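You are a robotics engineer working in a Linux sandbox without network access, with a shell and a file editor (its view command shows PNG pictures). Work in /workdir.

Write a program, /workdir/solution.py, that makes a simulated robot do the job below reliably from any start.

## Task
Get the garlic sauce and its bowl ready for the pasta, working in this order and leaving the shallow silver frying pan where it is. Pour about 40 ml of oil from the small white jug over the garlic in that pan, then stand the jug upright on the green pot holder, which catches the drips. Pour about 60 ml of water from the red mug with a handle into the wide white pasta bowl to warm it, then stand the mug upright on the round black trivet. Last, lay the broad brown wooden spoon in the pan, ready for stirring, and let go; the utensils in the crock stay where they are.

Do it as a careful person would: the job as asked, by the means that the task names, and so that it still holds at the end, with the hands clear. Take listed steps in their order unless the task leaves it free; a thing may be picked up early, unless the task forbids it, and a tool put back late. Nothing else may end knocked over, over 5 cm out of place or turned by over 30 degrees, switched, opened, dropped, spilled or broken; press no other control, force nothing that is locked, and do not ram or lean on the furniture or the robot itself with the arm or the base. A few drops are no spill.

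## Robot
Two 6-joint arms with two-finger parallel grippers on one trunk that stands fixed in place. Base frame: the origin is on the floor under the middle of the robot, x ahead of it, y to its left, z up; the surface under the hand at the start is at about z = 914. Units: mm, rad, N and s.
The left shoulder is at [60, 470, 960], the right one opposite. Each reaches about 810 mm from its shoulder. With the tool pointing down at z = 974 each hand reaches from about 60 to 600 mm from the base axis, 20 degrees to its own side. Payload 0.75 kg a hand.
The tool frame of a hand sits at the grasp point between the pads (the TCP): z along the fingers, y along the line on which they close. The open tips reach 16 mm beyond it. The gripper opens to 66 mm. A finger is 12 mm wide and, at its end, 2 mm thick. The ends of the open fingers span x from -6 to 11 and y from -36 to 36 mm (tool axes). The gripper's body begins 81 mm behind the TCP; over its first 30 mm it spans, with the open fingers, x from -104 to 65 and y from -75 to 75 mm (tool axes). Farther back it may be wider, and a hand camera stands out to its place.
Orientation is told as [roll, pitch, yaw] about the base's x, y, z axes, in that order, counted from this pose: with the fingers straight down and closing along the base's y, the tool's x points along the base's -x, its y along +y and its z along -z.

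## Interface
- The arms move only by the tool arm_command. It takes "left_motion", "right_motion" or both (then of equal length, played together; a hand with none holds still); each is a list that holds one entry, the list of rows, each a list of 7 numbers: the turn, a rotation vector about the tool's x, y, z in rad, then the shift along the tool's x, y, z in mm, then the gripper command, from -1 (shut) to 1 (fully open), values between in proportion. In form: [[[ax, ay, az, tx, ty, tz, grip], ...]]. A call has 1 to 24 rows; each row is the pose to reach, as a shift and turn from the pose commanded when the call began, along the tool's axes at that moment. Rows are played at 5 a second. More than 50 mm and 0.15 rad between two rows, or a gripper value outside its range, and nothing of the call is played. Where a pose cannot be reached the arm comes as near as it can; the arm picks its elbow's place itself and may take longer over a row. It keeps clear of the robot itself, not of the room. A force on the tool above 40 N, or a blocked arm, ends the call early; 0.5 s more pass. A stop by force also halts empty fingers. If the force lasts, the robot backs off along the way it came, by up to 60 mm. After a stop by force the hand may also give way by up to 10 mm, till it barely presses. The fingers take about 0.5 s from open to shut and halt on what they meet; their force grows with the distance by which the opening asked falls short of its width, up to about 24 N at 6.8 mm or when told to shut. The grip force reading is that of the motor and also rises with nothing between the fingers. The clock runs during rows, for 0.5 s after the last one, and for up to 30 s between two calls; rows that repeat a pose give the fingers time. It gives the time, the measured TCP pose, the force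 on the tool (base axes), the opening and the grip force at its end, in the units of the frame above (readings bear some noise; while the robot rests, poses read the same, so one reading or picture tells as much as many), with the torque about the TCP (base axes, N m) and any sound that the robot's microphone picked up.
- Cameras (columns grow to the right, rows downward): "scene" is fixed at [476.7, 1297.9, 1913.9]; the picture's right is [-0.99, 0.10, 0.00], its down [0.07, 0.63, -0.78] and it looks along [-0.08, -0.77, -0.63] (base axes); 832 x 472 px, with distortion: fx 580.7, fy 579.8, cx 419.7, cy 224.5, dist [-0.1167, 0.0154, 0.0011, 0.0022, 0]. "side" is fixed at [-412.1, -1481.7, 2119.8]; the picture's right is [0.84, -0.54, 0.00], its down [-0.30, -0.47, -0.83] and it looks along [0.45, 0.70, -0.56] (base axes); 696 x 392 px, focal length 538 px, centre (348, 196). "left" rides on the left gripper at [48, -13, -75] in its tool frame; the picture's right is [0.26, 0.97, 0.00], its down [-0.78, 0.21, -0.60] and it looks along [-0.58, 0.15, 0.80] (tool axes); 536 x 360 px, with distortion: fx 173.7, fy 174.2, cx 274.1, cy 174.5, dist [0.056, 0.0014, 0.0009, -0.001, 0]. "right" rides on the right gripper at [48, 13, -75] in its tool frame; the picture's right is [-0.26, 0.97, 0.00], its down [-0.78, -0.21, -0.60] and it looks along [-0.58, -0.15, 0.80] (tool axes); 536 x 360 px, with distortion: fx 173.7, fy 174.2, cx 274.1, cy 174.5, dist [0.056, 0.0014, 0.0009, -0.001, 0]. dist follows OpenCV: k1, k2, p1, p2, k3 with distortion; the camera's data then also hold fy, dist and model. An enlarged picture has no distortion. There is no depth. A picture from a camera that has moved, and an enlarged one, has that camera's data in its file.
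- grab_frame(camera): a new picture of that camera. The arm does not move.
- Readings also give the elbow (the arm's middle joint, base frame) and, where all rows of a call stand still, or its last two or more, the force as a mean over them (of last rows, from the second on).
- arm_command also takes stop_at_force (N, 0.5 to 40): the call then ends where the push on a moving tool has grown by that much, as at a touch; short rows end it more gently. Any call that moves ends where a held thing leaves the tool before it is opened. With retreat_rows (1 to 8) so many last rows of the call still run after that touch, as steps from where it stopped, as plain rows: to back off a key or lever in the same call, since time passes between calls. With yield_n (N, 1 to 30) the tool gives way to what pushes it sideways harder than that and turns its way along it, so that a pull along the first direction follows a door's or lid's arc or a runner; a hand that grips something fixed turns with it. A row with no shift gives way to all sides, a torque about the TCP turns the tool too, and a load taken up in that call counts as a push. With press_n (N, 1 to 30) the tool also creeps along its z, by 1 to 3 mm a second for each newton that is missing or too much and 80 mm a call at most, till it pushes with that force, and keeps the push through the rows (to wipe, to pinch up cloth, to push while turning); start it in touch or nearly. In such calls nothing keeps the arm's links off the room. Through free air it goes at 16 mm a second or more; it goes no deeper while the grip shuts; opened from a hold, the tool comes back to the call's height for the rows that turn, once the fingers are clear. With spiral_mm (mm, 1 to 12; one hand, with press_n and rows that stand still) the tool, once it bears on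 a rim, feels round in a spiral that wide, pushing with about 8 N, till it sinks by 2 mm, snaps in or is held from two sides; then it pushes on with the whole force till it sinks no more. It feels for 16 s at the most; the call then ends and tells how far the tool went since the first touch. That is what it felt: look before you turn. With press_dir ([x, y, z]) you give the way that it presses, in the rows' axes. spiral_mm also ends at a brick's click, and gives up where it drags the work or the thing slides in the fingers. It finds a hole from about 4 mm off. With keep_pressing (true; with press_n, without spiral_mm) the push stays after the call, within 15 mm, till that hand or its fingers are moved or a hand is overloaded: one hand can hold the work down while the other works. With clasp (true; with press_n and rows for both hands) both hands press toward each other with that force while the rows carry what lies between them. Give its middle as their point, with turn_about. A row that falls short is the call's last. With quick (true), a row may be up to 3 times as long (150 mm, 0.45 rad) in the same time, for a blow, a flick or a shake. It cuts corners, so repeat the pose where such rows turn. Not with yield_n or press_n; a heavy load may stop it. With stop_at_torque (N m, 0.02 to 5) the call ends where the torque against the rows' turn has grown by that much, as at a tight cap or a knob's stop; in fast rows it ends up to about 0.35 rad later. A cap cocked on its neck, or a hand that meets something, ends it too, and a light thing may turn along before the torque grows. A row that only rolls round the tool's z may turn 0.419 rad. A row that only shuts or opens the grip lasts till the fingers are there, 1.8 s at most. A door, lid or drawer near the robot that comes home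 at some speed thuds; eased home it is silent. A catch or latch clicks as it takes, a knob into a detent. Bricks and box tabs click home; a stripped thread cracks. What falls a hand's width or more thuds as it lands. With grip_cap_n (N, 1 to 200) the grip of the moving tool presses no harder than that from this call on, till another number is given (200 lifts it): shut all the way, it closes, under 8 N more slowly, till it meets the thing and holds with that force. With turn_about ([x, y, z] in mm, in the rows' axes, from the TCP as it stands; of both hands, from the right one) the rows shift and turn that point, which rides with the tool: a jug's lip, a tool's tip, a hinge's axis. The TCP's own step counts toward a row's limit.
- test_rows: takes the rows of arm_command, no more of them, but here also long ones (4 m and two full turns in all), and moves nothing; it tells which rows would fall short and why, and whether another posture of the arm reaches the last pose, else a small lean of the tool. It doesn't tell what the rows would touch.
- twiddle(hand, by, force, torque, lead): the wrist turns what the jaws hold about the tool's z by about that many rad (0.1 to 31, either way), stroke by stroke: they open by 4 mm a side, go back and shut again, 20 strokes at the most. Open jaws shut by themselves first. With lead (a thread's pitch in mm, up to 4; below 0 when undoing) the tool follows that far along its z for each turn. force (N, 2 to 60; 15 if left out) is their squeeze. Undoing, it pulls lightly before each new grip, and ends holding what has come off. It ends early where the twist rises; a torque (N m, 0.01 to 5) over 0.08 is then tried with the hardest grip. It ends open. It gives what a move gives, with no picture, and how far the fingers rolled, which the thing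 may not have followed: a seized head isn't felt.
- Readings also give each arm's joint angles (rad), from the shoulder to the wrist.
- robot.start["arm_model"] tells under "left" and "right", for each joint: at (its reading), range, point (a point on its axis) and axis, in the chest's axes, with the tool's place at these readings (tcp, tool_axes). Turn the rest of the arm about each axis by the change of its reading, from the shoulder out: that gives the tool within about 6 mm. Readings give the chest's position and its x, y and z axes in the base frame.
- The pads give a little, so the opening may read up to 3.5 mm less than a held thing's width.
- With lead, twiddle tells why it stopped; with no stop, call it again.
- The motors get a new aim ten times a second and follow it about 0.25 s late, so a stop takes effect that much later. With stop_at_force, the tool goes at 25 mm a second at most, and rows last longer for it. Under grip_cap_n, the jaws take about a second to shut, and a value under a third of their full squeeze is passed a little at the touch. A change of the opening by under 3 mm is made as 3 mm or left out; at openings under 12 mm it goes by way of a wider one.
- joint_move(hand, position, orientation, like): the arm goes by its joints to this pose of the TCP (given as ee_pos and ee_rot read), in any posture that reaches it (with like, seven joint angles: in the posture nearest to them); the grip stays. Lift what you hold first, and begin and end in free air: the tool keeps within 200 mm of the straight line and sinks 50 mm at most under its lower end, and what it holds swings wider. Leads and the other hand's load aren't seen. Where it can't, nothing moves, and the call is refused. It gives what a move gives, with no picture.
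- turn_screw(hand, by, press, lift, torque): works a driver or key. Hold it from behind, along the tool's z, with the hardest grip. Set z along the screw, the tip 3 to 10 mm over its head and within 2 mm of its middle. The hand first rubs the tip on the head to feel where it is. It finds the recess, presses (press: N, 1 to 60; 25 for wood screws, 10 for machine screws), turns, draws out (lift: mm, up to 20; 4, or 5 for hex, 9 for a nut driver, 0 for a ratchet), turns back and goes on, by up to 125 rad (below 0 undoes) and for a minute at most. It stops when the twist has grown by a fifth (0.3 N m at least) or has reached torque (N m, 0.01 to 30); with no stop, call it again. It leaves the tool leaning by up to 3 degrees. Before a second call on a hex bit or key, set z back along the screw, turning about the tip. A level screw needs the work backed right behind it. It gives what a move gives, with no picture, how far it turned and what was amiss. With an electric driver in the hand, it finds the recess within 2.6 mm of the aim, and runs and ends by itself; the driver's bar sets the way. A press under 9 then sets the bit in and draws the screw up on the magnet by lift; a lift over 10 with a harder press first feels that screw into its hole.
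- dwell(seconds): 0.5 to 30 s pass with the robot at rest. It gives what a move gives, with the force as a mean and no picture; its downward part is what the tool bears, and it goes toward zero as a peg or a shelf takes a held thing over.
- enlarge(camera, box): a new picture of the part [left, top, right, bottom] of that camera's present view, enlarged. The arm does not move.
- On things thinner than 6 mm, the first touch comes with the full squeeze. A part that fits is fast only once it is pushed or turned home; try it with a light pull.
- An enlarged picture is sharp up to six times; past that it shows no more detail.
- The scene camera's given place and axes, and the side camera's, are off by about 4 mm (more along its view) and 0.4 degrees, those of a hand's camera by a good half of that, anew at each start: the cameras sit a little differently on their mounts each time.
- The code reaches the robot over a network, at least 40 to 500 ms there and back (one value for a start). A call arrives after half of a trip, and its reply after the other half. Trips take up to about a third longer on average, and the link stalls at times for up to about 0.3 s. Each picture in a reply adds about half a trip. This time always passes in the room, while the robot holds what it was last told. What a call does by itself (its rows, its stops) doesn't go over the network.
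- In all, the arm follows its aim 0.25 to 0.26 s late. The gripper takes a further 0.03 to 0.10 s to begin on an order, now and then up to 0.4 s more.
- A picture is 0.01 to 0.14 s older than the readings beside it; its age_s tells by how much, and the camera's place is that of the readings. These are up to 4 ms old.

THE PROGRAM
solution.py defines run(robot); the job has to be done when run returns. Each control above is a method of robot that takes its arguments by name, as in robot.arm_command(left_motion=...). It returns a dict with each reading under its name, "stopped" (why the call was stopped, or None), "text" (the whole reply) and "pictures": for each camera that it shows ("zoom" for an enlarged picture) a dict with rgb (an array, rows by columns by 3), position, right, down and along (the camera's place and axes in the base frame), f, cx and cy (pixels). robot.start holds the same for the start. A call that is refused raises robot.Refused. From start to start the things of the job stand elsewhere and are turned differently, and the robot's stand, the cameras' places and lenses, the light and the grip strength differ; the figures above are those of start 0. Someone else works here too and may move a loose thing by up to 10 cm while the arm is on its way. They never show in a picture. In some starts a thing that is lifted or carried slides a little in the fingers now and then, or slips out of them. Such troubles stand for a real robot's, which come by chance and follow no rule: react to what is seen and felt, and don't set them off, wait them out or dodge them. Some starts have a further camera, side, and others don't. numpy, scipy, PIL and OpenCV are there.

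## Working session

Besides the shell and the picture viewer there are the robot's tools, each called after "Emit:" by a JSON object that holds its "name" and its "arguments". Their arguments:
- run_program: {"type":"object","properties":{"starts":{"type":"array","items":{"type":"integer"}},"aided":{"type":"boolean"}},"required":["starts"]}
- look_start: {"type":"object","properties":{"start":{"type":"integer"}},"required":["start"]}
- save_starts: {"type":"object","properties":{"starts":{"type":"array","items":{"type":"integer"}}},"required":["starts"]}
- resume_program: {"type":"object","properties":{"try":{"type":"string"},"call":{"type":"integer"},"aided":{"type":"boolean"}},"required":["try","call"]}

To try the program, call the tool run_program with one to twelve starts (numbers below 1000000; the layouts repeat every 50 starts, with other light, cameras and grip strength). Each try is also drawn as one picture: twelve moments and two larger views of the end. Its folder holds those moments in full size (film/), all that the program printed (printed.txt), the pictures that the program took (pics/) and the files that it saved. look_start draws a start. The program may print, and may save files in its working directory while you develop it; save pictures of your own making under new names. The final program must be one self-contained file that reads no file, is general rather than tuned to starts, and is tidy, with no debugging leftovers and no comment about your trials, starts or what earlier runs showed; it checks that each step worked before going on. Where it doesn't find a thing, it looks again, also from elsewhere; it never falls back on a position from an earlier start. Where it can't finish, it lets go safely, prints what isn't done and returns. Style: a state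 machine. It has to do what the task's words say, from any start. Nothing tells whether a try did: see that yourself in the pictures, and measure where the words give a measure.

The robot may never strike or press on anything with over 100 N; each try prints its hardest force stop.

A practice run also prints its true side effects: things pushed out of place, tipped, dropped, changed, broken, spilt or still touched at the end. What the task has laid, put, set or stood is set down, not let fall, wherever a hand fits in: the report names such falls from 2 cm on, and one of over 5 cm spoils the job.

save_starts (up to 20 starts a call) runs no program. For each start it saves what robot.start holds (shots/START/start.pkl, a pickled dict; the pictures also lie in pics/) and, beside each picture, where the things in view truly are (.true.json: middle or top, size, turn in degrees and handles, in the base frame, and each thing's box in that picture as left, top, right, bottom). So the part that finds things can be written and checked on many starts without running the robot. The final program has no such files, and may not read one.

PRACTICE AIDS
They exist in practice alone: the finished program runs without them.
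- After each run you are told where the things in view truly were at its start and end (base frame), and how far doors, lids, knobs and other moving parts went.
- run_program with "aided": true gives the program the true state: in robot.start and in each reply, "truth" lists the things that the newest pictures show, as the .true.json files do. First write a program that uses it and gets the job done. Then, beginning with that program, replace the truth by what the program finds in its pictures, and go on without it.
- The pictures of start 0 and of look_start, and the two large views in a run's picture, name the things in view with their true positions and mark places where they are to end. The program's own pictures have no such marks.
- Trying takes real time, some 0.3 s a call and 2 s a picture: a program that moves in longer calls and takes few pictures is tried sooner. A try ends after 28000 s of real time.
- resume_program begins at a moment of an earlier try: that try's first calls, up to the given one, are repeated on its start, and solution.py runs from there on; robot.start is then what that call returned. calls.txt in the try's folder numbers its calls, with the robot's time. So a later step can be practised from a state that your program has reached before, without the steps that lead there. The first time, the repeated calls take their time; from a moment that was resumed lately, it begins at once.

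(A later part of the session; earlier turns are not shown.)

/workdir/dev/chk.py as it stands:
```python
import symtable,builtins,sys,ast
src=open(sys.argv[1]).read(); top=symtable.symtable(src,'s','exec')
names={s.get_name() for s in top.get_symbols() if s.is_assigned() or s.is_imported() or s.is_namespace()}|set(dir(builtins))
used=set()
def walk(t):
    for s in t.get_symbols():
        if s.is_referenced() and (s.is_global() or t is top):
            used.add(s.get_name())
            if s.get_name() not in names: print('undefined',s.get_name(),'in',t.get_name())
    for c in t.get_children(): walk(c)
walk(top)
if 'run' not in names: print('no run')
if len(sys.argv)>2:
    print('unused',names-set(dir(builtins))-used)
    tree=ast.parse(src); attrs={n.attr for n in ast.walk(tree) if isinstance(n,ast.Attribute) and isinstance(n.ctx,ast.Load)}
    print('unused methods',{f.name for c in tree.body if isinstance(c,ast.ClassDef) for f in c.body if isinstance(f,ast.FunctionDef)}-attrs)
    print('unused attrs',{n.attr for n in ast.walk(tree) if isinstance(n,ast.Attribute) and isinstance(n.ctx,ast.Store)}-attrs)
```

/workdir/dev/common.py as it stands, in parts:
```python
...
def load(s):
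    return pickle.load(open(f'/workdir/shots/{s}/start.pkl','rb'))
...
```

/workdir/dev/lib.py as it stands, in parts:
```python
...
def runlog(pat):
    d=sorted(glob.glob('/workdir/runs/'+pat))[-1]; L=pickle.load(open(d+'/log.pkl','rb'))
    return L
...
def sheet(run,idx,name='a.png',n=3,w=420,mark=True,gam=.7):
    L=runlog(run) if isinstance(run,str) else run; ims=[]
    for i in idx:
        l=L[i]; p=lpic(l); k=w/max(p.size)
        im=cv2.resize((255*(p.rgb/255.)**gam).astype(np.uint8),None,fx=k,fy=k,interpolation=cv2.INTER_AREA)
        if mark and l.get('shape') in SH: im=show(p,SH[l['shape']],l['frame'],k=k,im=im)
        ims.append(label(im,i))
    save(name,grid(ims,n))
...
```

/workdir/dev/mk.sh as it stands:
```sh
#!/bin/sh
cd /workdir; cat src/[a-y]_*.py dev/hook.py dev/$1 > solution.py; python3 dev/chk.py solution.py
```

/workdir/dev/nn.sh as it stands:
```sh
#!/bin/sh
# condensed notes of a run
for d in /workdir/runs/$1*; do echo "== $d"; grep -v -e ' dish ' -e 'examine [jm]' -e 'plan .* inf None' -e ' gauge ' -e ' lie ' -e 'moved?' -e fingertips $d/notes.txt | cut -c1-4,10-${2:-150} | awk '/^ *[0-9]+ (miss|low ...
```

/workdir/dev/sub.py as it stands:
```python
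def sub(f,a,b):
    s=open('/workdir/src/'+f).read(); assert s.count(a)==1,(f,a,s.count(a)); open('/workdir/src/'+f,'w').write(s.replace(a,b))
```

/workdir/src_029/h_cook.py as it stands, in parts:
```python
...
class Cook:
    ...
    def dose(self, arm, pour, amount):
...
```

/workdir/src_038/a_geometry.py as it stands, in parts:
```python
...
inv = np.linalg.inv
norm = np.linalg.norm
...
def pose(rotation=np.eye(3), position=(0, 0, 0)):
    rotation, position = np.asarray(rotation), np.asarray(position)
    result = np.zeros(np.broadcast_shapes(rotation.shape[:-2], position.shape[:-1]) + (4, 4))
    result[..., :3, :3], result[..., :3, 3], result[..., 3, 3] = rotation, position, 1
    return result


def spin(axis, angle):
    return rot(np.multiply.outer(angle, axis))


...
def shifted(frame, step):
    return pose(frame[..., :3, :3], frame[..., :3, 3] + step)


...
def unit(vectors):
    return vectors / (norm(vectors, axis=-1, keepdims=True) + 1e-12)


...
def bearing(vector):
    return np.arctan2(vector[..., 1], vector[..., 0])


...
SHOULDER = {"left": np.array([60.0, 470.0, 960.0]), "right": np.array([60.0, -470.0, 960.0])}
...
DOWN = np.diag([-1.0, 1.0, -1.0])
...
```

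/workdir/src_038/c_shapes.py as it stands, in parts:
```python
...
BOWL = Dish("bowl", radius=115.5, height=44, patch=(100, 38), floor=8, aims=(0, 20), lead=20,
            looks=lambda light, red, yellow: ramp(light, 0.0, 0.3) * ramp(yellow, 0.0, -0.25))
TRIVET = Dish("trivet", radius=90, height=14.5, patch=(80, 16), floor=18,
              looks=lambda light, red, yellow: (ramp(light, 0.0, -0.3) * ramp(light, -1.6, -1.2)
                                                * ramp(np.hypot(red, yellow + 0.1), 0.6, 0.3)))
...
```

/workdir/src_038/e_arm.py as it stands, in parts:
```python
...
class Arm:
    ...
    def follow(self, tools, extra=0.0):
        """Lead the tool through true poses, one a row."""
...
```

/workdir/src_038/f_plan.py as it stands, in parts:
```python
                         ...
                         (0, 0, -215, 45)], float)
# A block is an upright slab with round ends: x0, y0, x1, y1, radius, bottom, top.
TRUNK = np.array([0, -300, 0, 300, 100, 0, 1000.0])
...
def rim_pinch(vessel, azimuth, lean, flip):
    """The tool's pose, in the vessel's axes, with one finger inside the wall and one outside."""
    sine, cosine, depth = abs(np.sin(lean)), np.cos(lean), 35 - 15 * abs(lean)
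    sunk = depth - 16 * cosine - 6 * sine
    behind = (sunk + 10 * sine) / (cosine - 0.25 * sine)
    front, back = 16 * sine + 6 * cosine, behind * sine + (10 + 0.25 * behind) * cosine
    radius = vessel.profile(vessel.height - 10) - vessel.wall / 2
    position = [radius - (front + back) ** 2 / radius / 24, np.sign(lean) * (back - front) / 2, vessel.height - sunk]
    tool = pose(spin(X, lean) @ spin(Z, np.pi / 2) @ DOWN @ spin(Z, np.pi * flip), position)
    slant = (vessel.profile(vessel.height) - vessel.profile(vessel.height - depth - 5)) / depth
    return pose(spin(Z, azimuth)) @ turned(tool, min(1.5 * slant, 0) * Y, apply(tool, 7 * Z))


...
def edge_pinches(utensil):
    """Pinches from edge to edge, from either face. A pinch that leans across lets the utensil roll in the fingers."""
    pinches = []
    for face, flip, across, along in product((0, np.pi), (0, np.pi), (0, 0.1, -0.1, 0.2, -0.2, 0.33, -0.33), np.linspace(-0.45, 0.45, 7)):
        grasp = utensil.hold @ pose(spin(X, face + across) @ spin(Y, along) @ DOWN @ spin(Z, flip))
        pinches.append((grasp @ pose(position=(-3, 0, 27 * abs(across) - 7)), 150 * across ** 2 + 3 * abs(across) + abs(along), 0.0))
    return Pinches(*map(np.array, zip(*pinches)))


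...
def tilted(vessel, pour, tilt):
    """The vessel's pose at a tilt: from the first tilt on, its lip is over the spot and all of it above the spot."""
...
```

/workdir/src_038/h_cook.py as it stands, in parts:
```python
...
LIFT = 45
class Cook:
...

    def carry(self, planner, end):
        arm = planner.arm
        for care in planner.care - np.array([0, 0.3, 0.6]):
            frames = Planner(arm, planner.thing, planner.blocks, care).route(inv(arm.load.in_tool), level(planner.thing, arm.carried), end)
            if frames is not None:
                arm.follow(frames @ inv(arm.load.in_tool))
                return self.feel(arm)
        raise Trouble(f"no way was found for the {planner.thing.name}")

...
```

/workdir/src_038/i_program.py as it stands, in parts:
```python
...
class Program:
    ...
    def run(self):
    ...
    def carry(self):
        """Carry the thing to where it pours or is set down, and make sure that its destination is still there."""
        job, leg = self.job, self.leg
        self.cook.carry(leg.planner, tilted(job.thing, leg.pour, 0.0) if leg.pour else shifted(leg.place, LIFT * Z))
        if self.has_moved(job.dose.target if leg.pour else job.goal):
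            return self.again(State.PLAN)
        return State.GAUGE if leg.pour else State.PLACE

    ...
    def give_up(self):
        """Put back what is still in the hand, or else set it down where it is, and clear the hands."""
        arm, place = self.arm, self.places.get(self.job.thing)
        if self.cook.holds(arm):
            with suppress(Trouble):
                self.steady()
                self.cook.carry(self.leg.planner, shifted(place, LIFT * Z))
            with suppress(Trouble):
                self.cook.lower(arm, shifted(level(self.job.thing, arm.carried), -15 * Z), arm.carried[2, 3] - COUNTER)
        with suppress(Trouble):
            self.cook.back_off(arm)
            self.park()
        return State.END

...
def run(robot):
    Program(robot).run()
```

```bash
cd /workdir/dev; ./nn.sh 039 150 | sed -n '81,112p'; ./nn.sh 039 150 | tail -12; python3 - <<'E'
from lib import *
M=pickle.load(open(glob.glob('/workdir/runs/039*/moves.pkl')[0],'rb'))
for i in range(27,50): r=M[i]['read']; print(i+1,np.array(r['left_joint angles']),r['left_contact_force'],r.get('stopped') and 'STOP')
E
```

```text
112 DOSE [nan 31. 34.] 65.25 -0.25 
113 in hand support 0.46 [ 1.63  0.37 -1.27] tip [ 15.08 -36.    86.13] tilt 1.9 gap 5.8 #113
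113 plan 1 0 1.267  left az  -64 lean 0.35 sight 0.0 place [610. 330. 932.] 
113 STATE RECOVER mug 
113 in hand support 0.49 [ 0.3  -0.   -0.19] tip [ 15.23 -36.    86.53] tilt 2.2 gap 5.8 #114
113 plan 1 0 1.233  left az  -64 lean 0.35 sight 0.0 place [610. 330. 932.] 
113 STATE RECOVER mug 
113 in hand support 0.46 [-0.26  0.08  0.17] tip [ 15.12 -36.    86.36] tilt 1.9 gap 5.8 #115
113 plan 1 0 1.281  left az  -64 lean 0.35 sight 0.0 place [610. 330. 932.] 
113 STATE RECOVER mug 
113 in hand support 0.45 [ 0.12  0.29 -0.27] tip [ 15.3  -35.97  86.62] tilt 2.1 gap 5.8 #116
113 plan 1 0 1.318  left az  -63 lean 0.35 sight 0.0 place [610. 330. 932.] 
113 STATE RECOVER mug 
113 in hand support 0.45 [-0.23 -0.18  0.14] tip [ 15.25 -35.99  86.37] tilt 1.8 gap 5.8 #117
113 plan 1 0 1.309  left az  -64 lean 0.35 sight 0.0 place [610. 330. 932.] 
113 STATE RECOVER mug 
113 in hand support 0.45 [ 0.13 -0.01 -0.02] tip [ 15.26 -36.    86.51] tilt 2.0 gap 5.8 #118
113 plan 1 0 1.296  left az  -64 lean 0.35 sight 0.0 place [610. 330. 932.] 
113 STATE RECOVER mug 
113 in hand support 0.45 [ 0.07  0.08 -0.13] tip [ 15.34 -35.97  86.58] tilt 2.0 gap 5.8 #119
113 plan 1 0 1.299  left az  -63 lean 0.35 sight 0.0 place [610. 330. 932.] 
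113 STATE RECOVER mug 
113 in hand support 0.45 [-0.05  0.11  0.08] tip [ 15.26 -35.98  86.63] tilt 2.0 gap 5.8 #120
113 plan 1 0 1.33  left az  -64 lean 0.35 sight 0.0 place [610. 330. 932.] 
113 STATE RECOVER mug 
113 in hand support 0.45 [-0.06 -0.15 -0.06] tip [ 15.31 -36.    86.58] tilt 1.9 gap 5.8 #121
113 plan 1 0 1.307  left az  -63 lean 0.35 sight 0.0 place [610. 330. 932.] 
113 STATE RECOVER mug 
113 in hand support 0.44 [-0.    0.03  0.15] tip [ 15.23 -36.    86.56] tilt 1.9 gap 5.8 #122
113 plan 1 0 1.316  left az  -64 lean 0.35 sight 0.0 place [610. 330. 932.] 
113 STATE GIVE_UP mug 
113 in hand support 0.45 [ 0.05 -0.1  -0.2 ] tip [ 15.38 -35.99  86.59] tilt 2.0 gap 5.8 #123
113 STATE RECOVER mug 
113 in hand support 0.45 [-0.05  0.11  0.08] tip [ 15.26 -35.98  86.63] tilt 2.0 gap 5.8 #120
113 plan 1 0 1.33  left az  -64 lean 0.35 sight 0.0 place [610. 330. 932.] 
113 STATE RECOVER mug 
113 in hand support 0.45 [-0.06 -0.15 -0.06] tip [ 15.31 -36.    86.58] tilt 1.9 gap 5.8 #121
113 plan 1 0 1.307  left az  -63 lean 0.35 sight 0.0 place [610. 330. 932.] 
113 STATE RECOVER mug 
113 in hand support 0.44 [-0.    0.03  0.15] tip [ 15.23 -36.    86.56] tilt 1.9 gap 5.8 #122
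113 plan 1 0 1.316  left az  -64 lean 0.35 sight 0.0 place [610. 330. 932.] 
113 STATE GIVE_UP mug 
113 in hand support 0.45 [ 0.05 -0.1  -0.2 ] tip [ 15.38 -35.99  86.59] tilt 2.0 gap 5.8 #123
116 in hand support 0.46 [ 0.5  -0.56 -1.13] tip [ 16.47 -35.94  87.77] tilt 1.2 gap 5.8 #124
28 [ 0.91  0.47  0.    0.81 -0.06  1.54 -1.22] [-8.3, 11.6, -7.5] None
29 [ 0.99  0.56  0.    0.74 -0.28  1.32 -1.17] [-14.5, 24.4, -14.0] None
30 [ 1.06  0.65  0.    0.77 -0.58  1.04 -0.99] [-13.0, 25.4, -11.0] None
31 [ 1.07  0.71  0.    0.73 -0.72  0.96 -0.91] [-4.4, 9.4, -2.0] None
32 [ 1.12  0.61  0.    1.12 -1.32  0.77 -0.35] [13.4, -24.3, -3.6] None
33 [ 1.13  0.61  0.    1.15 -1.41  0.78 -0.26] [12.8, -23.9, -3.3] None
34 [ 1.13  0.6   0.    1.16 -1.41  0.78 -0.26] [9.6, -17.9, -4.4] None
35 [ 1.07  0.7   0.    0.74 -0.73  0.96 -0.9 ] [-14.6, 27.4, -11.5] None
36 [ 1.06  0.67  0.    0.79 -0.64  1.   -0.96] [-5.0, 9.7, -2.2] STOP
37 [ 0.84  0.35  0.    0.98  0.12  1.7  -1.28] [15.0, -16.4, 3.6] None
38 [ 0.84  0.36  0.    0.96  0.12  1.7  -1.26] [-14.0, 16.9, -14.1] None
39 [ 0.92  0.46  0.    0.8  -0.07  1.53 -1.24] [-12.3, 17.1, -12.1] None
40 [ 1.    0.55  0.    0.74 -0.3   1.31 -1.17] [-11.7, 19.3, -11.1] None
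41 [ 1.06  0.64  0.    0.76 -0.62  1.03 -0.99] [-13.6, 25.1, -11.0] None
42 [ 1.08  0.69  0.    0.74 -0.74  0.95 -0.92] [-13.8, 26.9, -9.6] None
43 [ 1.13  0.59  0.    1.14 -1.4   0.77 -0.29] [11.0, -26.3, -2.9] None
44 [ 1.13  0.6   0.    1.17 -1.49  0.78 -0.2 ] [2.4, -2.1, 2.1] None
45 [ 1.14  0.6   0.    1.17 -1.49  0.78 -0.2 ] [-0.6, 0.5, 1.2] None
46 [ 1.08  0.69  0.    0.74 -0.75  0.95 -0.9 ] [-14.9, 28.4, -11.7] None
47 [ 1.06  0.62  0.    0.76 -0.6   1.03 -1.01] [9.8, -18.7, -1.4] None
48 [ 1.    0.52  0.    0.78 -0.31  1.29 -1.18] [1.0, -3.3, -7.8] None
49 [ 0.92  0.43  0.    0.84 -0.07  1.51 -1.24] [18.1, -23.5, 7.7] None
50 [ 0.83  0.38  0.    0.93  0.13  1.72 -1.27] [16.6, -20.0, 7.7] None
```

View /workdir/runs/039_start3/film.png

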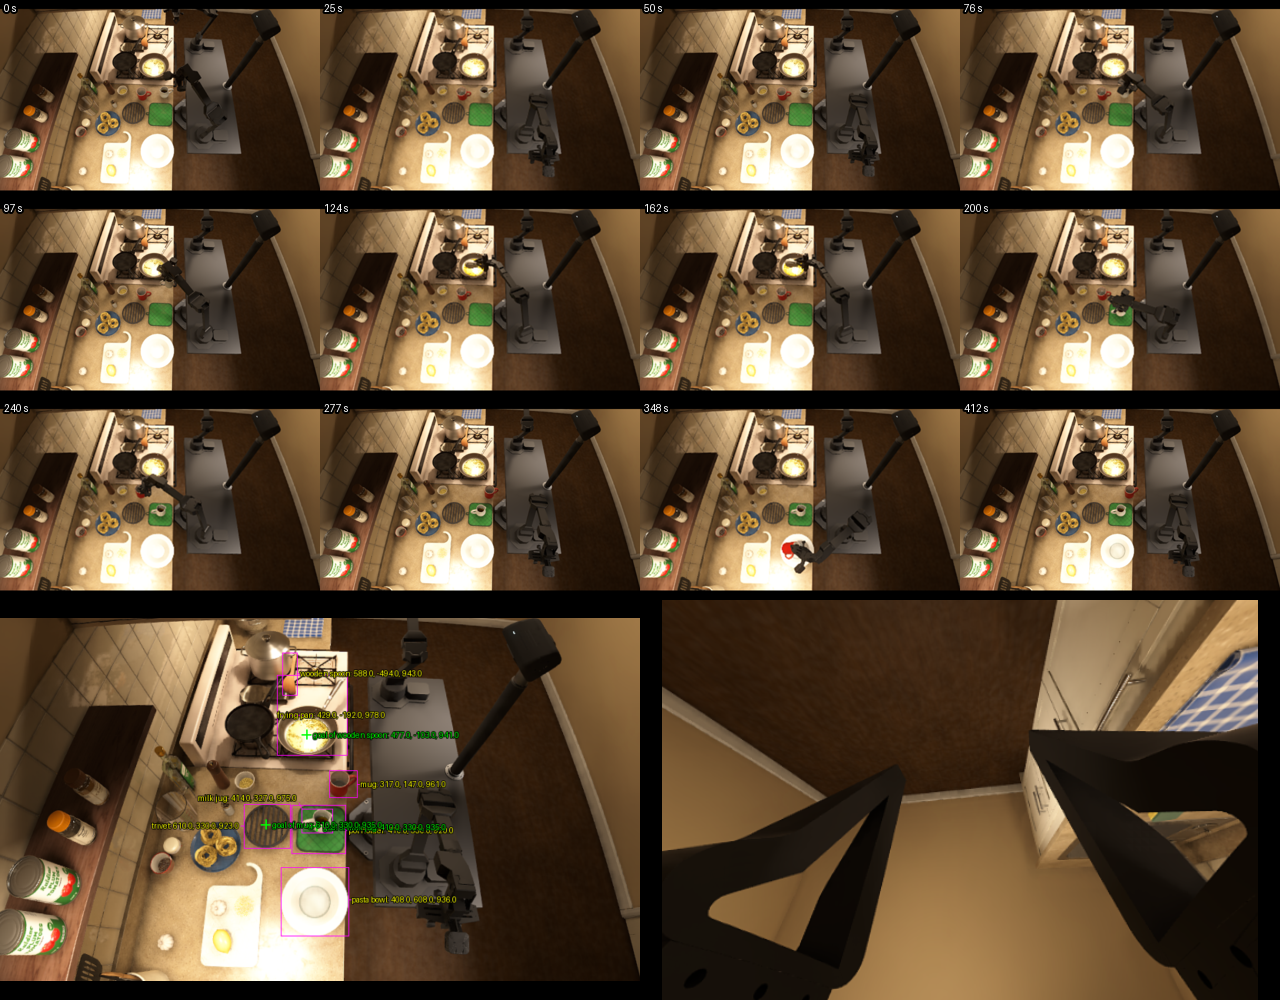

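```bash
cd /workdir/dev; export OMP_NUM_THREADS=1; cat e15.py | head -50; python3 - <<'E'
from lib import *
L=runlog('039*'); sheet(L,[74,75,76,87,88,89],n=3,w=500)
for i in (72,74,75,76,82,85,87,88,89):
    t=[t for t in L[i]['truth'] if t['name']=='mug']; print(i,t and (t[0]['centre'],t[0]['yaw']),L[i]['frame'][:3,3],np.degrees(bearing(L[i]['frame'][:3,0])).round(1))
E
```

```text
def run2(robot):
    c=Cook(robot); c.arms['left'].swing(PARK); a=c.arms['right']; c.calibrate(a)
    c.survey(); P=c.places; T=truth_of(c.link); sp=np.array(T['wooden spoon']['centre'],float)
    pl=Planner(a,c.kitchen.blocks(),1); neck=sp+[0,40,5]
    for tag,pt,D,slant,side in [('pan',P[PAN][:3,3]+50*Z,170,.3,-2.6),('top',sp,230,.2,np.pi),('perp',sp+[0,10,0],190,.4,np.pi),('front',neck,110,.9,np.pi),('left',neck,130,.9,1.9),('left2',neck,130,.6,2.3),('right',neck,130,.9,-2.5),('near',neck,70,.5,2.8)]:
        tools=pose(spin(Z,side)@spin(Y,slant)@DOWN@spin(Z,around(24)),pt)@pose(position=-D*Z)
        m=pl.margin(tools[:,None]); q=a.joints_for(tools)[0]
        want=abs(tools[:,1,1]) if tag in('top','perp','front') else abs(tools[:,0,1])
        k=np.argmax(np.minimum(m,.6)*3+want+.3*tools[:,2,0]); note(tag,m[k],q[k])
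        if m[k]<0: continue
        STATE['tag']=tag; c.travel(a,q[k]); p=a.picture(); note(tag,picture=p)
        if tag!='pan':
            p=a.picture(sp+np.array([[x,y,0] for x in(-45,45) for y in(-155,155)])); note(tag,picture=p)
            p=a.picture(neck+np.array([[x,y,0] for x in(-50,50) for y in(-55,55)])); note(tag,picture=p)
    c.travel(a,PARK)
72 ([535.0, 180.0, 961.0], -178.0) [558.26 181.72 916.15] -177.7
74 ([535.0, 180.0, 961.0], -178.0) [558.04 180.86 913.71] -177.8
75 ([545.0, 176.0, 962.0], -164.0) [569.72 180.84 914.22] -164.3
76 ([541.0, 175.0, 1004.0], -165.0) [565.08 177.85 955.48] -164.7
82 ([318.0, 150.0, 961.0], -165.0) [339.85 155.22 916.51] -164.8
85 ([318.0, 150.0, 961.0], -165.0) [339.97 155.94 914.74] -164.6
87 ([318.0, 150.0, 961.0], -165.0) [339.36 155.51 914.59] -165.4
88 ([328.0, 152.0, 962.0], -151.0) [350.32 160.85 914.89] -151.4
89 ([323.0, 152.0, 1004.0], -152.0) [344.34 163.29 956.83] -151.5
```

View /workdir/viz/a.png

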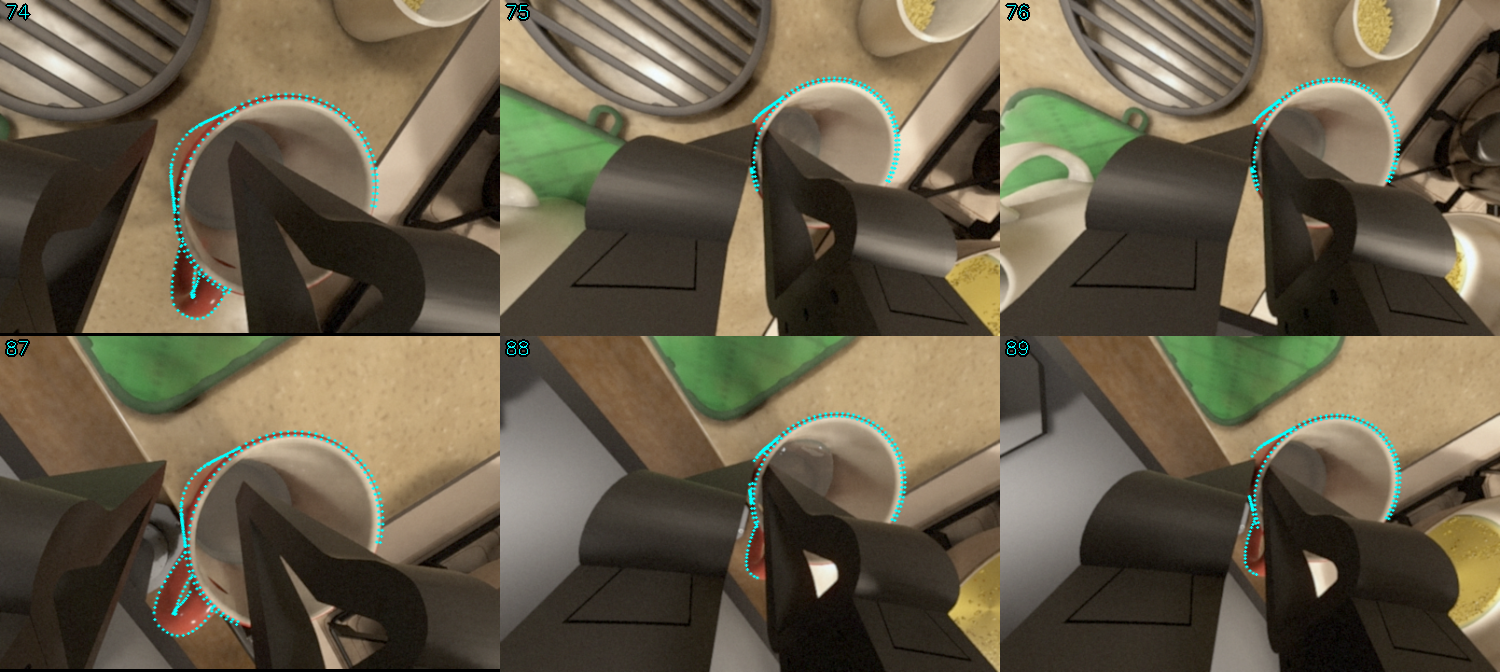

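```bash
cd /workdir/dev; export OMP_NUM_THREADS=1; cat > t47.py <<'E'
from lib import *
def desc(G):
    y=G[:3,1]*np.sign(G[:3,1]@(G[:3,3]*[1,1,0])); r=unit(y*[1,1,0]); t=np.cross(Z,r)
    return 'lean %5.2f flip %2d side %5.1f radial %4.1f z %4.1f slant %5.2f az %4.0f'%(np.arctan2(G[:3,2]@t,-G[2,2]),np.sign(G[:3,0]@t),G[:3,3]@t,G[:3,3]@r,G[2,3],y[2],np.degrees(bearing(G[:3,3])))
for d in sorted(glob.glob('/workdir/runs/%s/log.pkl'%sys.argv[1])):
    try: L=pickle.load(open(d,'rb'))
    except Exception: continue
    last=None
    for i,l in enumerate(L):
        if not isinstance(l,dict) or l.get('shape') not in('mug','jug') or l['camera'] not in SHOULDER: continue
        c=l['camera']
        try: tool=l['pose']@inv(l['mount'][c])
        except Exception: continue
        G=inv(l['frame'])@tool
        if l['note']=='in hand' and last is not None: print(d[14:25],l['shape'],desc(last),'->',desc(G),'gap',l['read'][c+'_finger_gap']); last=None
        elif l['note']=='look': last=G
E
python3 t47.py '0[23]*'
```

```text
020_start8/ jug lean -0.15 flip  1 side  -5.0 radial 28.1 z 83.6 slant  0.00 az   51 -> lean -0.16 flip  1 side  -4.7 radial 25.8 z 79.4 slant  0.04 az   49 gap 4.3
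021_start1/ jug lean -0.14 flip  1 side  -4.6 radial 27.7 z 83.4 slant -0.00 az   51 -> lean -0.17 flip  1 side  -4.7 radial 29.3 z 78.9 slant  0.03 az   50 gap 4.2
021_start1/ mug lean -0.15 flip  1 side  -4.3 radial 36.4 z 77.8 slant  0.00 az  -67 -> lean -0.15 flip  1 side  -2.8 radial 38.3 z 87.5 slant -0.08 az  -69 gap 3.7
021_start12 jug lean  0.14 flip -1 side   3.9 radial 26.1 z 82.9 slant  0.00 az  -51 -> lean  0.15 flip -1 side   5.1 radial 27.4 z 81.7 slant -0.01 az  -50 gap 4.5
021_start15 jug lean -0.15 flip  1 side  -4.0 radial 26.5 z 84.8 slant  0.01 az   67 -> lean -0.16 flip  1 side  -4.3 radial 27.6 z 82.7 slant  0.02 az   68 gap 4.5
021_start22 jug lean -0.01 flip  1 side  -4.9 radial 27.9 z 82.5 slant -0.00 az   65 -> lean -0.01 flip  1 side  -3.4 radial 26.8 z 82.1 slant  0.02 az   68 gap 4.6
021_start3/ jug lean -0.15 flip  1 side  -3.5 radial 25.1 z 83.8 slant  0.00 az   82 -> lean -0.16 flip  1 side  -5.0 radial 26.4 z 83.7 slant  0.07 az   81 gap 4.6
027_start9/ jug lean -0.44 flip -1 side  -5.3 radial 26.6 z 87.6 slant  0.00 az  -56 -> lean -0.45 flip -1 side   0.8 radial 27.8 z 89.4 slant  0.02 az  -59 gap 6.1
027_start9/ mug lean -0.31 flip  1 side  -4.4 radial 37.3 z 82.8 slant  0.00 az  113 -> lean -0.31 flip  1 side  -3.0 radial 37.0 z 82.5 slant  0.01 az  114 gap 4.2
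028_start14 jug lean -0.15 flip  1 side  -6.3 radial 28.9 z 84.0 slant  0.08 az   47 -> lean -0.15 flip  1 side  -5.0 radial 27.4 z 84.6 slant  0.09 az   48 gap 4.0
028_start14 mug lean -0.45 flip -1 side  -4.6 radial 34.6 z 86.6 slant -0.01 az   67 -> lean -0.44 flip -1 side   5.5 radial 35.8 z 86.6 slant -0.04 az   69 gap 5.6
028_start9/ jug lean  0.14 flip -1 side   4.5 radial 26.4 z 82.7 slant  0.08 az  -50 -> lean  0.13 flip -1 side   3.5 radial 26.3 z 81.1 slant  0.12 az  -49 gap 4.2
028_start9/ mug lean -0.31 flip  1 side  -3.7 radial 35.6 z 83.1 slant  0.00 az  129 -> lean -0.30 flip  1 side  -3.7 radial 37.8 z 83.4 slant -0.03 az  129 gap 5.3
029_start1/ jug lean -0.15 flip  1 side  -5.3 radial 28.4 z 86.0 slant  0.09 az  -56 -> lean -0.14 flip  1 side  -2.7 radial 29.2 z 85.5 slant  0.10 az  -56 gap 4.5
029_start13 jug lean -0.15 flip  1 side  -2.5 radial 27.8 z 83.6 slant  0.10 az   55 -> lean -0.15 flip  1 side   0.0 radial 26.1 z 83.5 slant  0.11 az   55 gap 4.2
029_start21 jug lean -0.14 flip  1 side  -5.3 radial 27.8 z 82.3 slant  0.09 az   50 -> lean -0.15 flip  1 side  -1.8 radial 28.9 z 81.7 slant  0.12 az   50 gap 4.5
029_start8/ jug lean  0.01 flip  1 side  -5.7 radial 26.7 z 79.7 slant  0.10 az  -57 -> lean  0.00 flip  1 side  -3.4 radial 25.5 z 78.6 slant  0.13 az  -56 gap 4.3
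039_start3/ jug lean -0.15 flip  1 side  -4.0 radial 26.7 z 87.1 slant  0.08 az  -53 -> lean -0.15 flip  1 side  -4.1 radial 26.1 z 87.0 slant  0.07 az  -55 gap 4.6
039_start3/ mug lean -0.45 flip -1 side  -5.2 radial 35.7 z 86.1 slant -0.01 az  -84 -> lean -0.43 flip -1 side   4.6 radial 37.1 z 87.6 slant -0.01 az  -82 gap 5.0
039_start3/ mug lean -0.45 flip -1 side  -3.7 radial 36.1 z 86.2 slant -0.01 az  -65 -> lean -0.43 flip -1 side   4.4 radial 37.2 z 86.7 slant  0.03 az  -67 gap 6.2
```

```bash
cd /workdir/dev; export OMP_NUM_THREADS=1; cat e14.py | head -40; ls ../runs | tail -42 | tr '\n' ' '; ls ../runs/029_start1; python3 - <<'E'
from sub import sub
sub('f_plan.py','''    sine, cosine, depth = abs(np.sin(lean)), np.cos(lean), 35 - 15 * abs(lean)
    sunk = depth - 16 * cosine - 6 * sine
    behind = (sunk + 10 * sine) / (cosine - 0.25 * sine)
    front, back = 16 * sine + 6 * cosine, behind * sine + (10 + 0.25 * behind) * cosine
    radius = vessel.profile(vessel.height - 10) - vessel.wall / 2
    position = [radius - (front + back) ** 2 / radius / 24, np.sign(lean) * (back - front) / 2, vessel.height - sunk]
    tool = pose(spin(X, lean) @ spin(Z, np.pi / 2) @ DOWN @ spin(Z, np.pi * flip), position)
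''','''    depth, radius = 35 - 15 * abs(lean), vessel.profile(vessel.height - 10) - vessel.wall / 2 - 1
    sunk = depth - 16 * np.cos(lean) - 6 * abs(np.sin(lean))
    tool = pose(spin(X, lean) @ spin(Z, np.pi / 2) @ DOWN @ spin(Z, np.pi * flip), [radius, 0, vessel.height - sunk]) @ PAD
''')
sub('f_plan.py','''grasp @ pose(position=(-3, 0, 27 * abs(across) - 7))''','''grasp @ pose(position=(27 * abs(across) - 7) * Z) @ PAD''')
sub('f_plan.py','''# A block is an upright''','''PAD = pose(position=-3.2 * X)    # the TCP, seen from the middle of the pads
# A block is an upright''')
sub('h_cook.py','''    def carry(self, planner, end):
        arm = planner.arm
''','''    def carry(self, planner, end, short):
        """Carry the held thing toward a pose, and stop so many mm short of it."""
        arm = planner.arm
''')
sub('h_cook.py','''                arm.follow(frames @ inv(arm.load.in_tool))
''','''                far = np.flatnonzero(norm((frames - end)[:, :3, 3], axis=1) >= short)
                arm.follow(frames[:far.max(initial=0) + 1] @ inv(arm.load.in_tool))
''')
sub('i_program.py','''        self.cook.carry(leg.planner, tilted(job.thing, leg.pour, 0.0) if leg.pour else shifted(leg.place, LIFT * Z))
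''','''        end, short = (tilted(job.thing, leg.pour, 0.0), 0) if leg.pour else (leg.place, LIFT)
        self.cook.carry(leg.planner, end, short)
''')
sub('i_program.py',"self.cook.carry(self.leg.planner, shifted(place, LIFT * Z))","self.cook.carry(self.leg.planner, place, 15)")
E
```

```text
def run2(robot):
    c=Cook(robot); c.arms['right'].swing(PARK); a=c.arms['left']; c.calibrate(a)
    c.survey(); P=c.places
    for v,tg,goal,amount in [((JUG,PAN,HOLDER,40),(MUG,BOWL,TRIVET,60))[WHICH]]:
        STATE['tag']=v.name
        pl=Planner(a,c.kitchen.blocks(v)); g=P[goal][:3,3]; spots=np.array([[*(g+d*pl.homeward(g)+goal.top*Z),d/15] for d in (0,18,35)]); pouring=(BOWL,P[HOLDER if WHICH else TRIVET],POUR_TILTS)
        if v is JUG:
            s=a.pinches(v); keep=(s.sights<3)&(abs(s.grasps[:,2,2])>.97); a.pinches=lambda v: Pinches(*(x[keep] for x in s))
        cost,leg=next_leg([pl],v,P[v],spots,[],pouring); note(v.name,cost,'az',np.degrees(bearing(leg.grasp[:3,3])),'lean',np.arccos(-leg.grasp[2,2]),'head',np.degrees(leg.pour.heading),leg.pour.rise,leg.pour.pull)
        c.approach(leg,v); c.take(leg,v)
        a.go(shifted(a.tool,45*Z),mm=5); c.feel(a); leg=c.refit(leg,pouring); pour=leg.pour
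        c.carry(pl,tilted(v,pour,0.)); print(v.name,c.dose(a,pour,amount))
        leg=c.refit(leg,None); c.set_down(leg)
016_start8 016_start9 017_start9 018_start9 019_start9 020_start8 021_start1 021_start12 021_start15 021_start22 021_start3 022_start8 022_start9 023_start8 024_start14 024_start9 025_start9 026_start9 027_start9 028_start14 028_start9 029_start1 029_start13 029_start21 029_start8 030_start3 031_start3 032_start3 033_start103 033_start3 033_start53 034_start103 034_start3 034_start53 035_start103 035_start153 036_start8 037_start3 038_start0 038_start3 038_start8 039_start3 calls.txt
film
film.png
log.pkl
moves.pkl
notes.txt
pics
printed.txt
solution.py
```

```bash
cd /workdir/dev; export OMP_NUM_THREADS=1; cat > e20.py <<'E'
def run2(robot):
    p=Program(robot); p.jobs=p.jobs[:2]; K=p.kitchen
    fake=[copy(BOWL),copy(BOWL)]
    for j,f in zip(p.jobs,fake): f.name='phantom'; j.dose.target=f
    b0=K.blocks; K.blocks=lambda *a: b0(*a,*fake)
    p.has_moved=lambda d: False
    pl0=p.plan
    def plan():
        for f in fake: p.places[f]=shifted(p.places[TRIVET],[-20,110,0])
        return pl0()
    p.plan=plan; p.run()
    print([(j.dose.liquid,j.dose.full,round(j.dose.poured,1),j.dose.rounds) for j in p.jobs])
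E
./mk.sh e20.py
```

```text
(no output)
```

Emit:
{"name": "run_program", "arguments": {"starts": [5,9], "aided": true}}

```text
start 5: the program ran to its end; ended at 357 s after 227 calls; force stops 0; side effects: spilled 74 ml or g; something was spilt; picture: runs/040_start5/film.png
truly, at the start (base frame, mm): milk jug middle [404.0, 170.0, 964.0], turned 160.0 degrees; frying pan middle [429.0, -192.0, 978.0], turned -118.0 degrees; pot holder middle [410.0, 330.0, 920.0], turned -90.0 degrees; mug middle [530.0, 152.0, 961.0], turned -90.0 degrees; pasta bowl middle [416.0, 565.0, 936.0], turned 1.0 degrees; trivet middle [610.0, 330.0, 923.0], turned -90.0 degrees; wooden spoon middle [588.0, -494.0, 943.0], turned -90.0 degrees; burner grate middle [472.0, -538.0, 922.0], turned -90.0 degrees; front right burner knob middle [303.0, -519.0, 838.0], turned to 0.0 degrees (shut 0.0, open 165.0); back right burner knob middle [303.0, -619.0, 838.0], turned to 0.0 degrees (shut 0.0, open 165.0); oven knob middle [303.0, -317.0, 838.0], turned to 0.0 degrees (shut 0.0, open 265.0); back left burner knob middle [303.0, -15.0, 838.0], turned to 0.0 degrees (shut 0.0, open 165.0); stock pot lid middle [699.0, -538.0, 1094.0], turned 0.0 degrees; burner grate middle [472.0, -100.0, 922.0], turned -90.0 degrees; stock pot middle [699.0, -538.0, 1003.0], turned 0.0 degrees
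truly, at the end (base frame, mm): milk jug middle [393.0, 347.0, 974.0], turned 90.0 degrees; frying pan middle [429.0, -192.0, 978.0], turned -118.0 degrees; pot holder middle [411.0, 329.0, 920.0], turned -90.0 degrees; mug middle [619.0, 316.0, 979.0], turned -45.0 degrees; pasta bowl middle [416.0, 565.0, 936.0], turned 1.0 degrees; trivet middle [610.0, 330.0, 923.0], turned -90.0 degrees; wooden spoon middle [588.0, -494.0, 943.0], turned -90.0 degrees; back right burner knob middle [303.0, -619.0, 838.0], turned to 0.0 degrees (shut 0.0, open 165.0)
truly, parts that move: front right burner knob turns from 0 (shut) to 165 (open) degrees: 0 at the start, 0 to 0 on the way, 0 at the end; back right burner knob turns from 0 (shut) to 165 (open) degrees: 0 at the start, 0 to 0 on the way, 0 at the end; oven knob turns from 0 (shut) to 265 (open) degrees: 0 at the start, 0 to 0 on the way, 0 at the end; back left burner knob turns from 0 (shut) to 165 (open) degrees: 0 at the start, 0 to 0 on the way, 0 at the end; hood light knob turns from 0 (shut) to 90 (open) degrees: 90 at the start, 90 to 90 on the way, 90 at the end; front left burner knob turns from 0 (shut) to 165 (open) degrees: 0 at the start, 0 to 0 on the way, 0 at the end; top drawer slides from 0 (shut) to 575 (open) mm: 0 at the start, 0 to 0 on the way, 0 at the end; second drawer slides from 0 (shut) to 575 (open) mm: 0 at the start, 0 to 0 on the way, 0 at the end
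[('oil', array([121. , 126.5, 127.5]), np.float64(44.5), 3), ('water', array([112. , 111. , 111.5]), np.float64(63.0), 2)]

start 9: the program ran to its end; ended at 293 s after 194 calls; force stops 0; side effects: spilled 98 ml or g; something was spilt; picture: runs/040_start9/film.png
truly, at the start (base frame, mm): milk jug middle [353.0, 206.0, 964.0], turned -22.0 degrees; frying pan middle [379.0, -142.0, 978.0], turned -118.0 degrees; pot holder middle [360.0, 380.0, 920.0], turned -90.0 degrees; mug middle [554.0, 222.0, 961.0], turned -3.0 degrees; pasta bowl middle [367.0, 651.0, 936.0], turned 163.0 degrees; trivet middle [560.0, 380.0, 923.0], turned -90.0 degrees; wooden spoon middle [538.0, -444.0, 943.0], turned -90.0 degrees; burner grate middle [422.0, -488.0, 922.0], turned -90.0 degrees; front right burner knob middle [253.0, -469.0, 838.0], turned to 0.0 degrees (shut 0.0, open 165.0); back right burner knob middle [253.0, -569.0, 838.0], turned to 0.0 degrees (shut 0.0, open 165.0); stock pot lid middle [649.0, -488.0, 1094.0], turned 0.0 degrees; oven knob middle [253.0, -267.0, 838.0], turned to 0.0 degrees (shut 0.0, open 265.0); stock pot middle [649.0, -488.0, 1003.0], turned 0.0 degrees; burner grate middle [646.0, -488.0, 922.0], turned 90.0 degrees; back left burner knob middle [253.0, 35.0, 838.0], turned to 0.0 degrees (shut 0.0, open 165.0); spoon rest middle [661.0, -298.0, 930.0], turned -1.0 degrees
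truly, at the end (base frame, mm): milk jug middle [335.0, 374.0, 974.0], turned -90.0 degrees; frying pan middle [379.0, -142.0, 978.0], turned -118.0 degrees; pot holder middle [360.0, 380.0, 920.0], turned -90.0 degrees; mug middle [577.0, 388.0, 979.0], turned 23.0 degrees; pasta bowl middle [367.0, 651.0, 936.0], turned 163.0 degrees; trivet middle [560.0, 380.0, 923.0], turned -90.0 degrees; wooden spoon middle [538.0, -444.0, 943.0], turned -90.0 degrees; back right burner knob middle [253.0, -569.0, 838.0], turned to 0.0 degrees (shut 0.0, open 165.0); front right burner knob middle [253.0, -469.0, 838.0], turned to 0.0 degrees (shut 0.0, open 165.0)
truly, parts that move: front right burner knob turns from 0 (shut) to 165 (open) degrees: 0 at the start, 0 to 0 on the way, 0 at the end; back right burner knob turns from 0 (shut) to 165 (open) degrees: 0 at the start, 0 to 0 on the way, 0 at the end; oven knob turns from 0 (shut) to 265 (open) degrees: 0 at the start, 0 to 0 on the way, 0 at the end; back left burner knob turns from 0 (shut) to 165 (open) degrees: 0 at the start, 0 to 0 on the way, 0 at the end; front left burner knob turns from 0 (shut) to 165 (open) degrees: 0 at the start, 0 to 0 on the way, 0 at the end; top drawer slides from 0 (shut) to 575 (open) mm: 0 at the start, 0 to 0 on the way, 0 at the end; second drawer slides from 0 (shut) to 575 (open) mm: 0 at the start, 0 to 0 on the way, 0 at the end
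[('oil', array([91.5, 91.5, 90.5]), np.float64(41.5), 2), ('water', array([124.5 , 122.  , 123.25]), np.float64(62.5), 2)]
```

```bash
cd /workdir/dev; export OMP_NUM_THREADS=1; grep -h -e DOSE -e PEAK -e gauge -e 'plan.*lip' -e RECOVER -e ' gap [0-9.]* $' ../runs/040_start5/notes.txt ../runs/040_start9/notes.txt | cut -c1-4,10-140 | awk '/gauge/{printf "%s/%s%s ",$4,$5,$6;next}{print}'
```

```text
 17 plan 1 0 4.239  left az  -54 lean 0.45 sight 2.2 lip -145 head -120 spot [579. 422. 978.] rise 20 pull  70 place [394. 327. 926.] 
 27 gap 7.8 
 28 plan 1 0 3.871  left az  -55 lean 0.43 sight 2.7 lip -144 head -108 spot [583. 421. 978.] rise 20 pull  70 place [394. 327. 926.] 
104.0/0.438#23 147.5/0.339#25 128.5/0.32#27  35 DOSE [121.  126.5 127.5] 0.0 13 
 39 PEAK 66.288 65.268 
84.5/0.482#33 93.0/0.52#35 86.5/0.442#37  43 DOSE [87. 90. 87.] 36.5 8.5 
 47 PEAK 67.073 65.578 
121.5/0.268#43 134.5/0.293#45 143.5/0.465#47  51 DOSE [ nan  nan 120.] 7.5 30.0 
 55 PEAK 72.35 68.87 
80.0/0.481#53 79.0/0.488#55 88.0/0.495#57  59 DOSE [85.5 82.  81.5] 44.5 25.5 
 73 plan 1 0 1.924  left az  -94 lean 0.45 sight 0.0 lip -166 head   72 spot [595. 459. 978.] rise 20 pull   0 place [609. 330. 932.] 
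 89 gap 6.7 
 90 plan 1 0 1.385  left az  -94 lean 0.42 sight 0.0 lip -166 head   72 spot [595. 459. 978.] rise 20 pull   0 place [609. 330. 932.] 
113.0/0.297#72 111.0/0.267#74 186.5/0.185#76  95 DOSE [112. 111.  nan] 0.0 13 
 99 PEAK 73.039 72.454 
54.5/0.371#82 59.5/0.366#84 77.5/0.253#86 103 DOSE [60.  58.5 55. ] 52.5 12.5 
107 PEAK 74.791 74.295 
46.0/0.43#92 48.5/0.288#94 50.5/0.285#96 111 DOSE [49.  48.5 46.5] 63.0 9.5 
 17 plan 1 0 3.661  left az   51 lean 0.45 sight 1.5 lip  158 head -180 spot [519. 489. 978.] rise 50 pull  70 place [333. 387. 926.] 
 24 gap 8.4 
 25 plan 1 0 3.474  left az   46 lean 0.29 sight 2.4 lip  162 head  120 spot [529. 506. 978.] rise 20 pull  70 place [333. 387. 926.] 
94.5/0.534#22 76.0/0.503#24 51.0/0.474#26  30 DOSE [91.5 91.5 90.5] 0.0 13 
 34 PEAK 75.65 74.379 
46.5/0.635#32 56.0/0.562#34 68.5/0.52#36  38 DOSE [63.  57.5 55.5] 34.0 11.0 
 42 PEAK 77.334 76.484 
43.0/0.654#42 51.0/0.587#44 60.0/0.435#46  46 DOSE [57.5 50.  45. ] 41.5 9.5 
 59 plan 1 0 0.4  left az   55 lean 0.30 sight 0.0 lip -180 head  -96 spot [537. 469. 978.] rise 20 pull   0 place [559. 379. 932.] 
 68 gap 4.9 
 69 plan 1 0 0.4  left az   58 lean 0.28 sight 0.0 lip -180 head -108 spot [533. 470. 978.] rise 20 pull   0 place [559. 379. 932.] 
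124.5/0.425#60 121.5/0.519#62 132.5/0.221#64  74 DOSE [124.5 122.    nan] 0.0 13 
 78 PEAK 70.449 69.477 
65.0/0.392#70 71.5/0.541#72 75.5/0.501#74  82 DOSE [74. 72. 70.] 50.5 14.5 
 86 PEAK 72.494 71.525 
57.5/0.59#80 59.5/0.57#82 62.5/0.512#84  90 DOSE [62.  59.5 58. ] 62.5 12.0 
```

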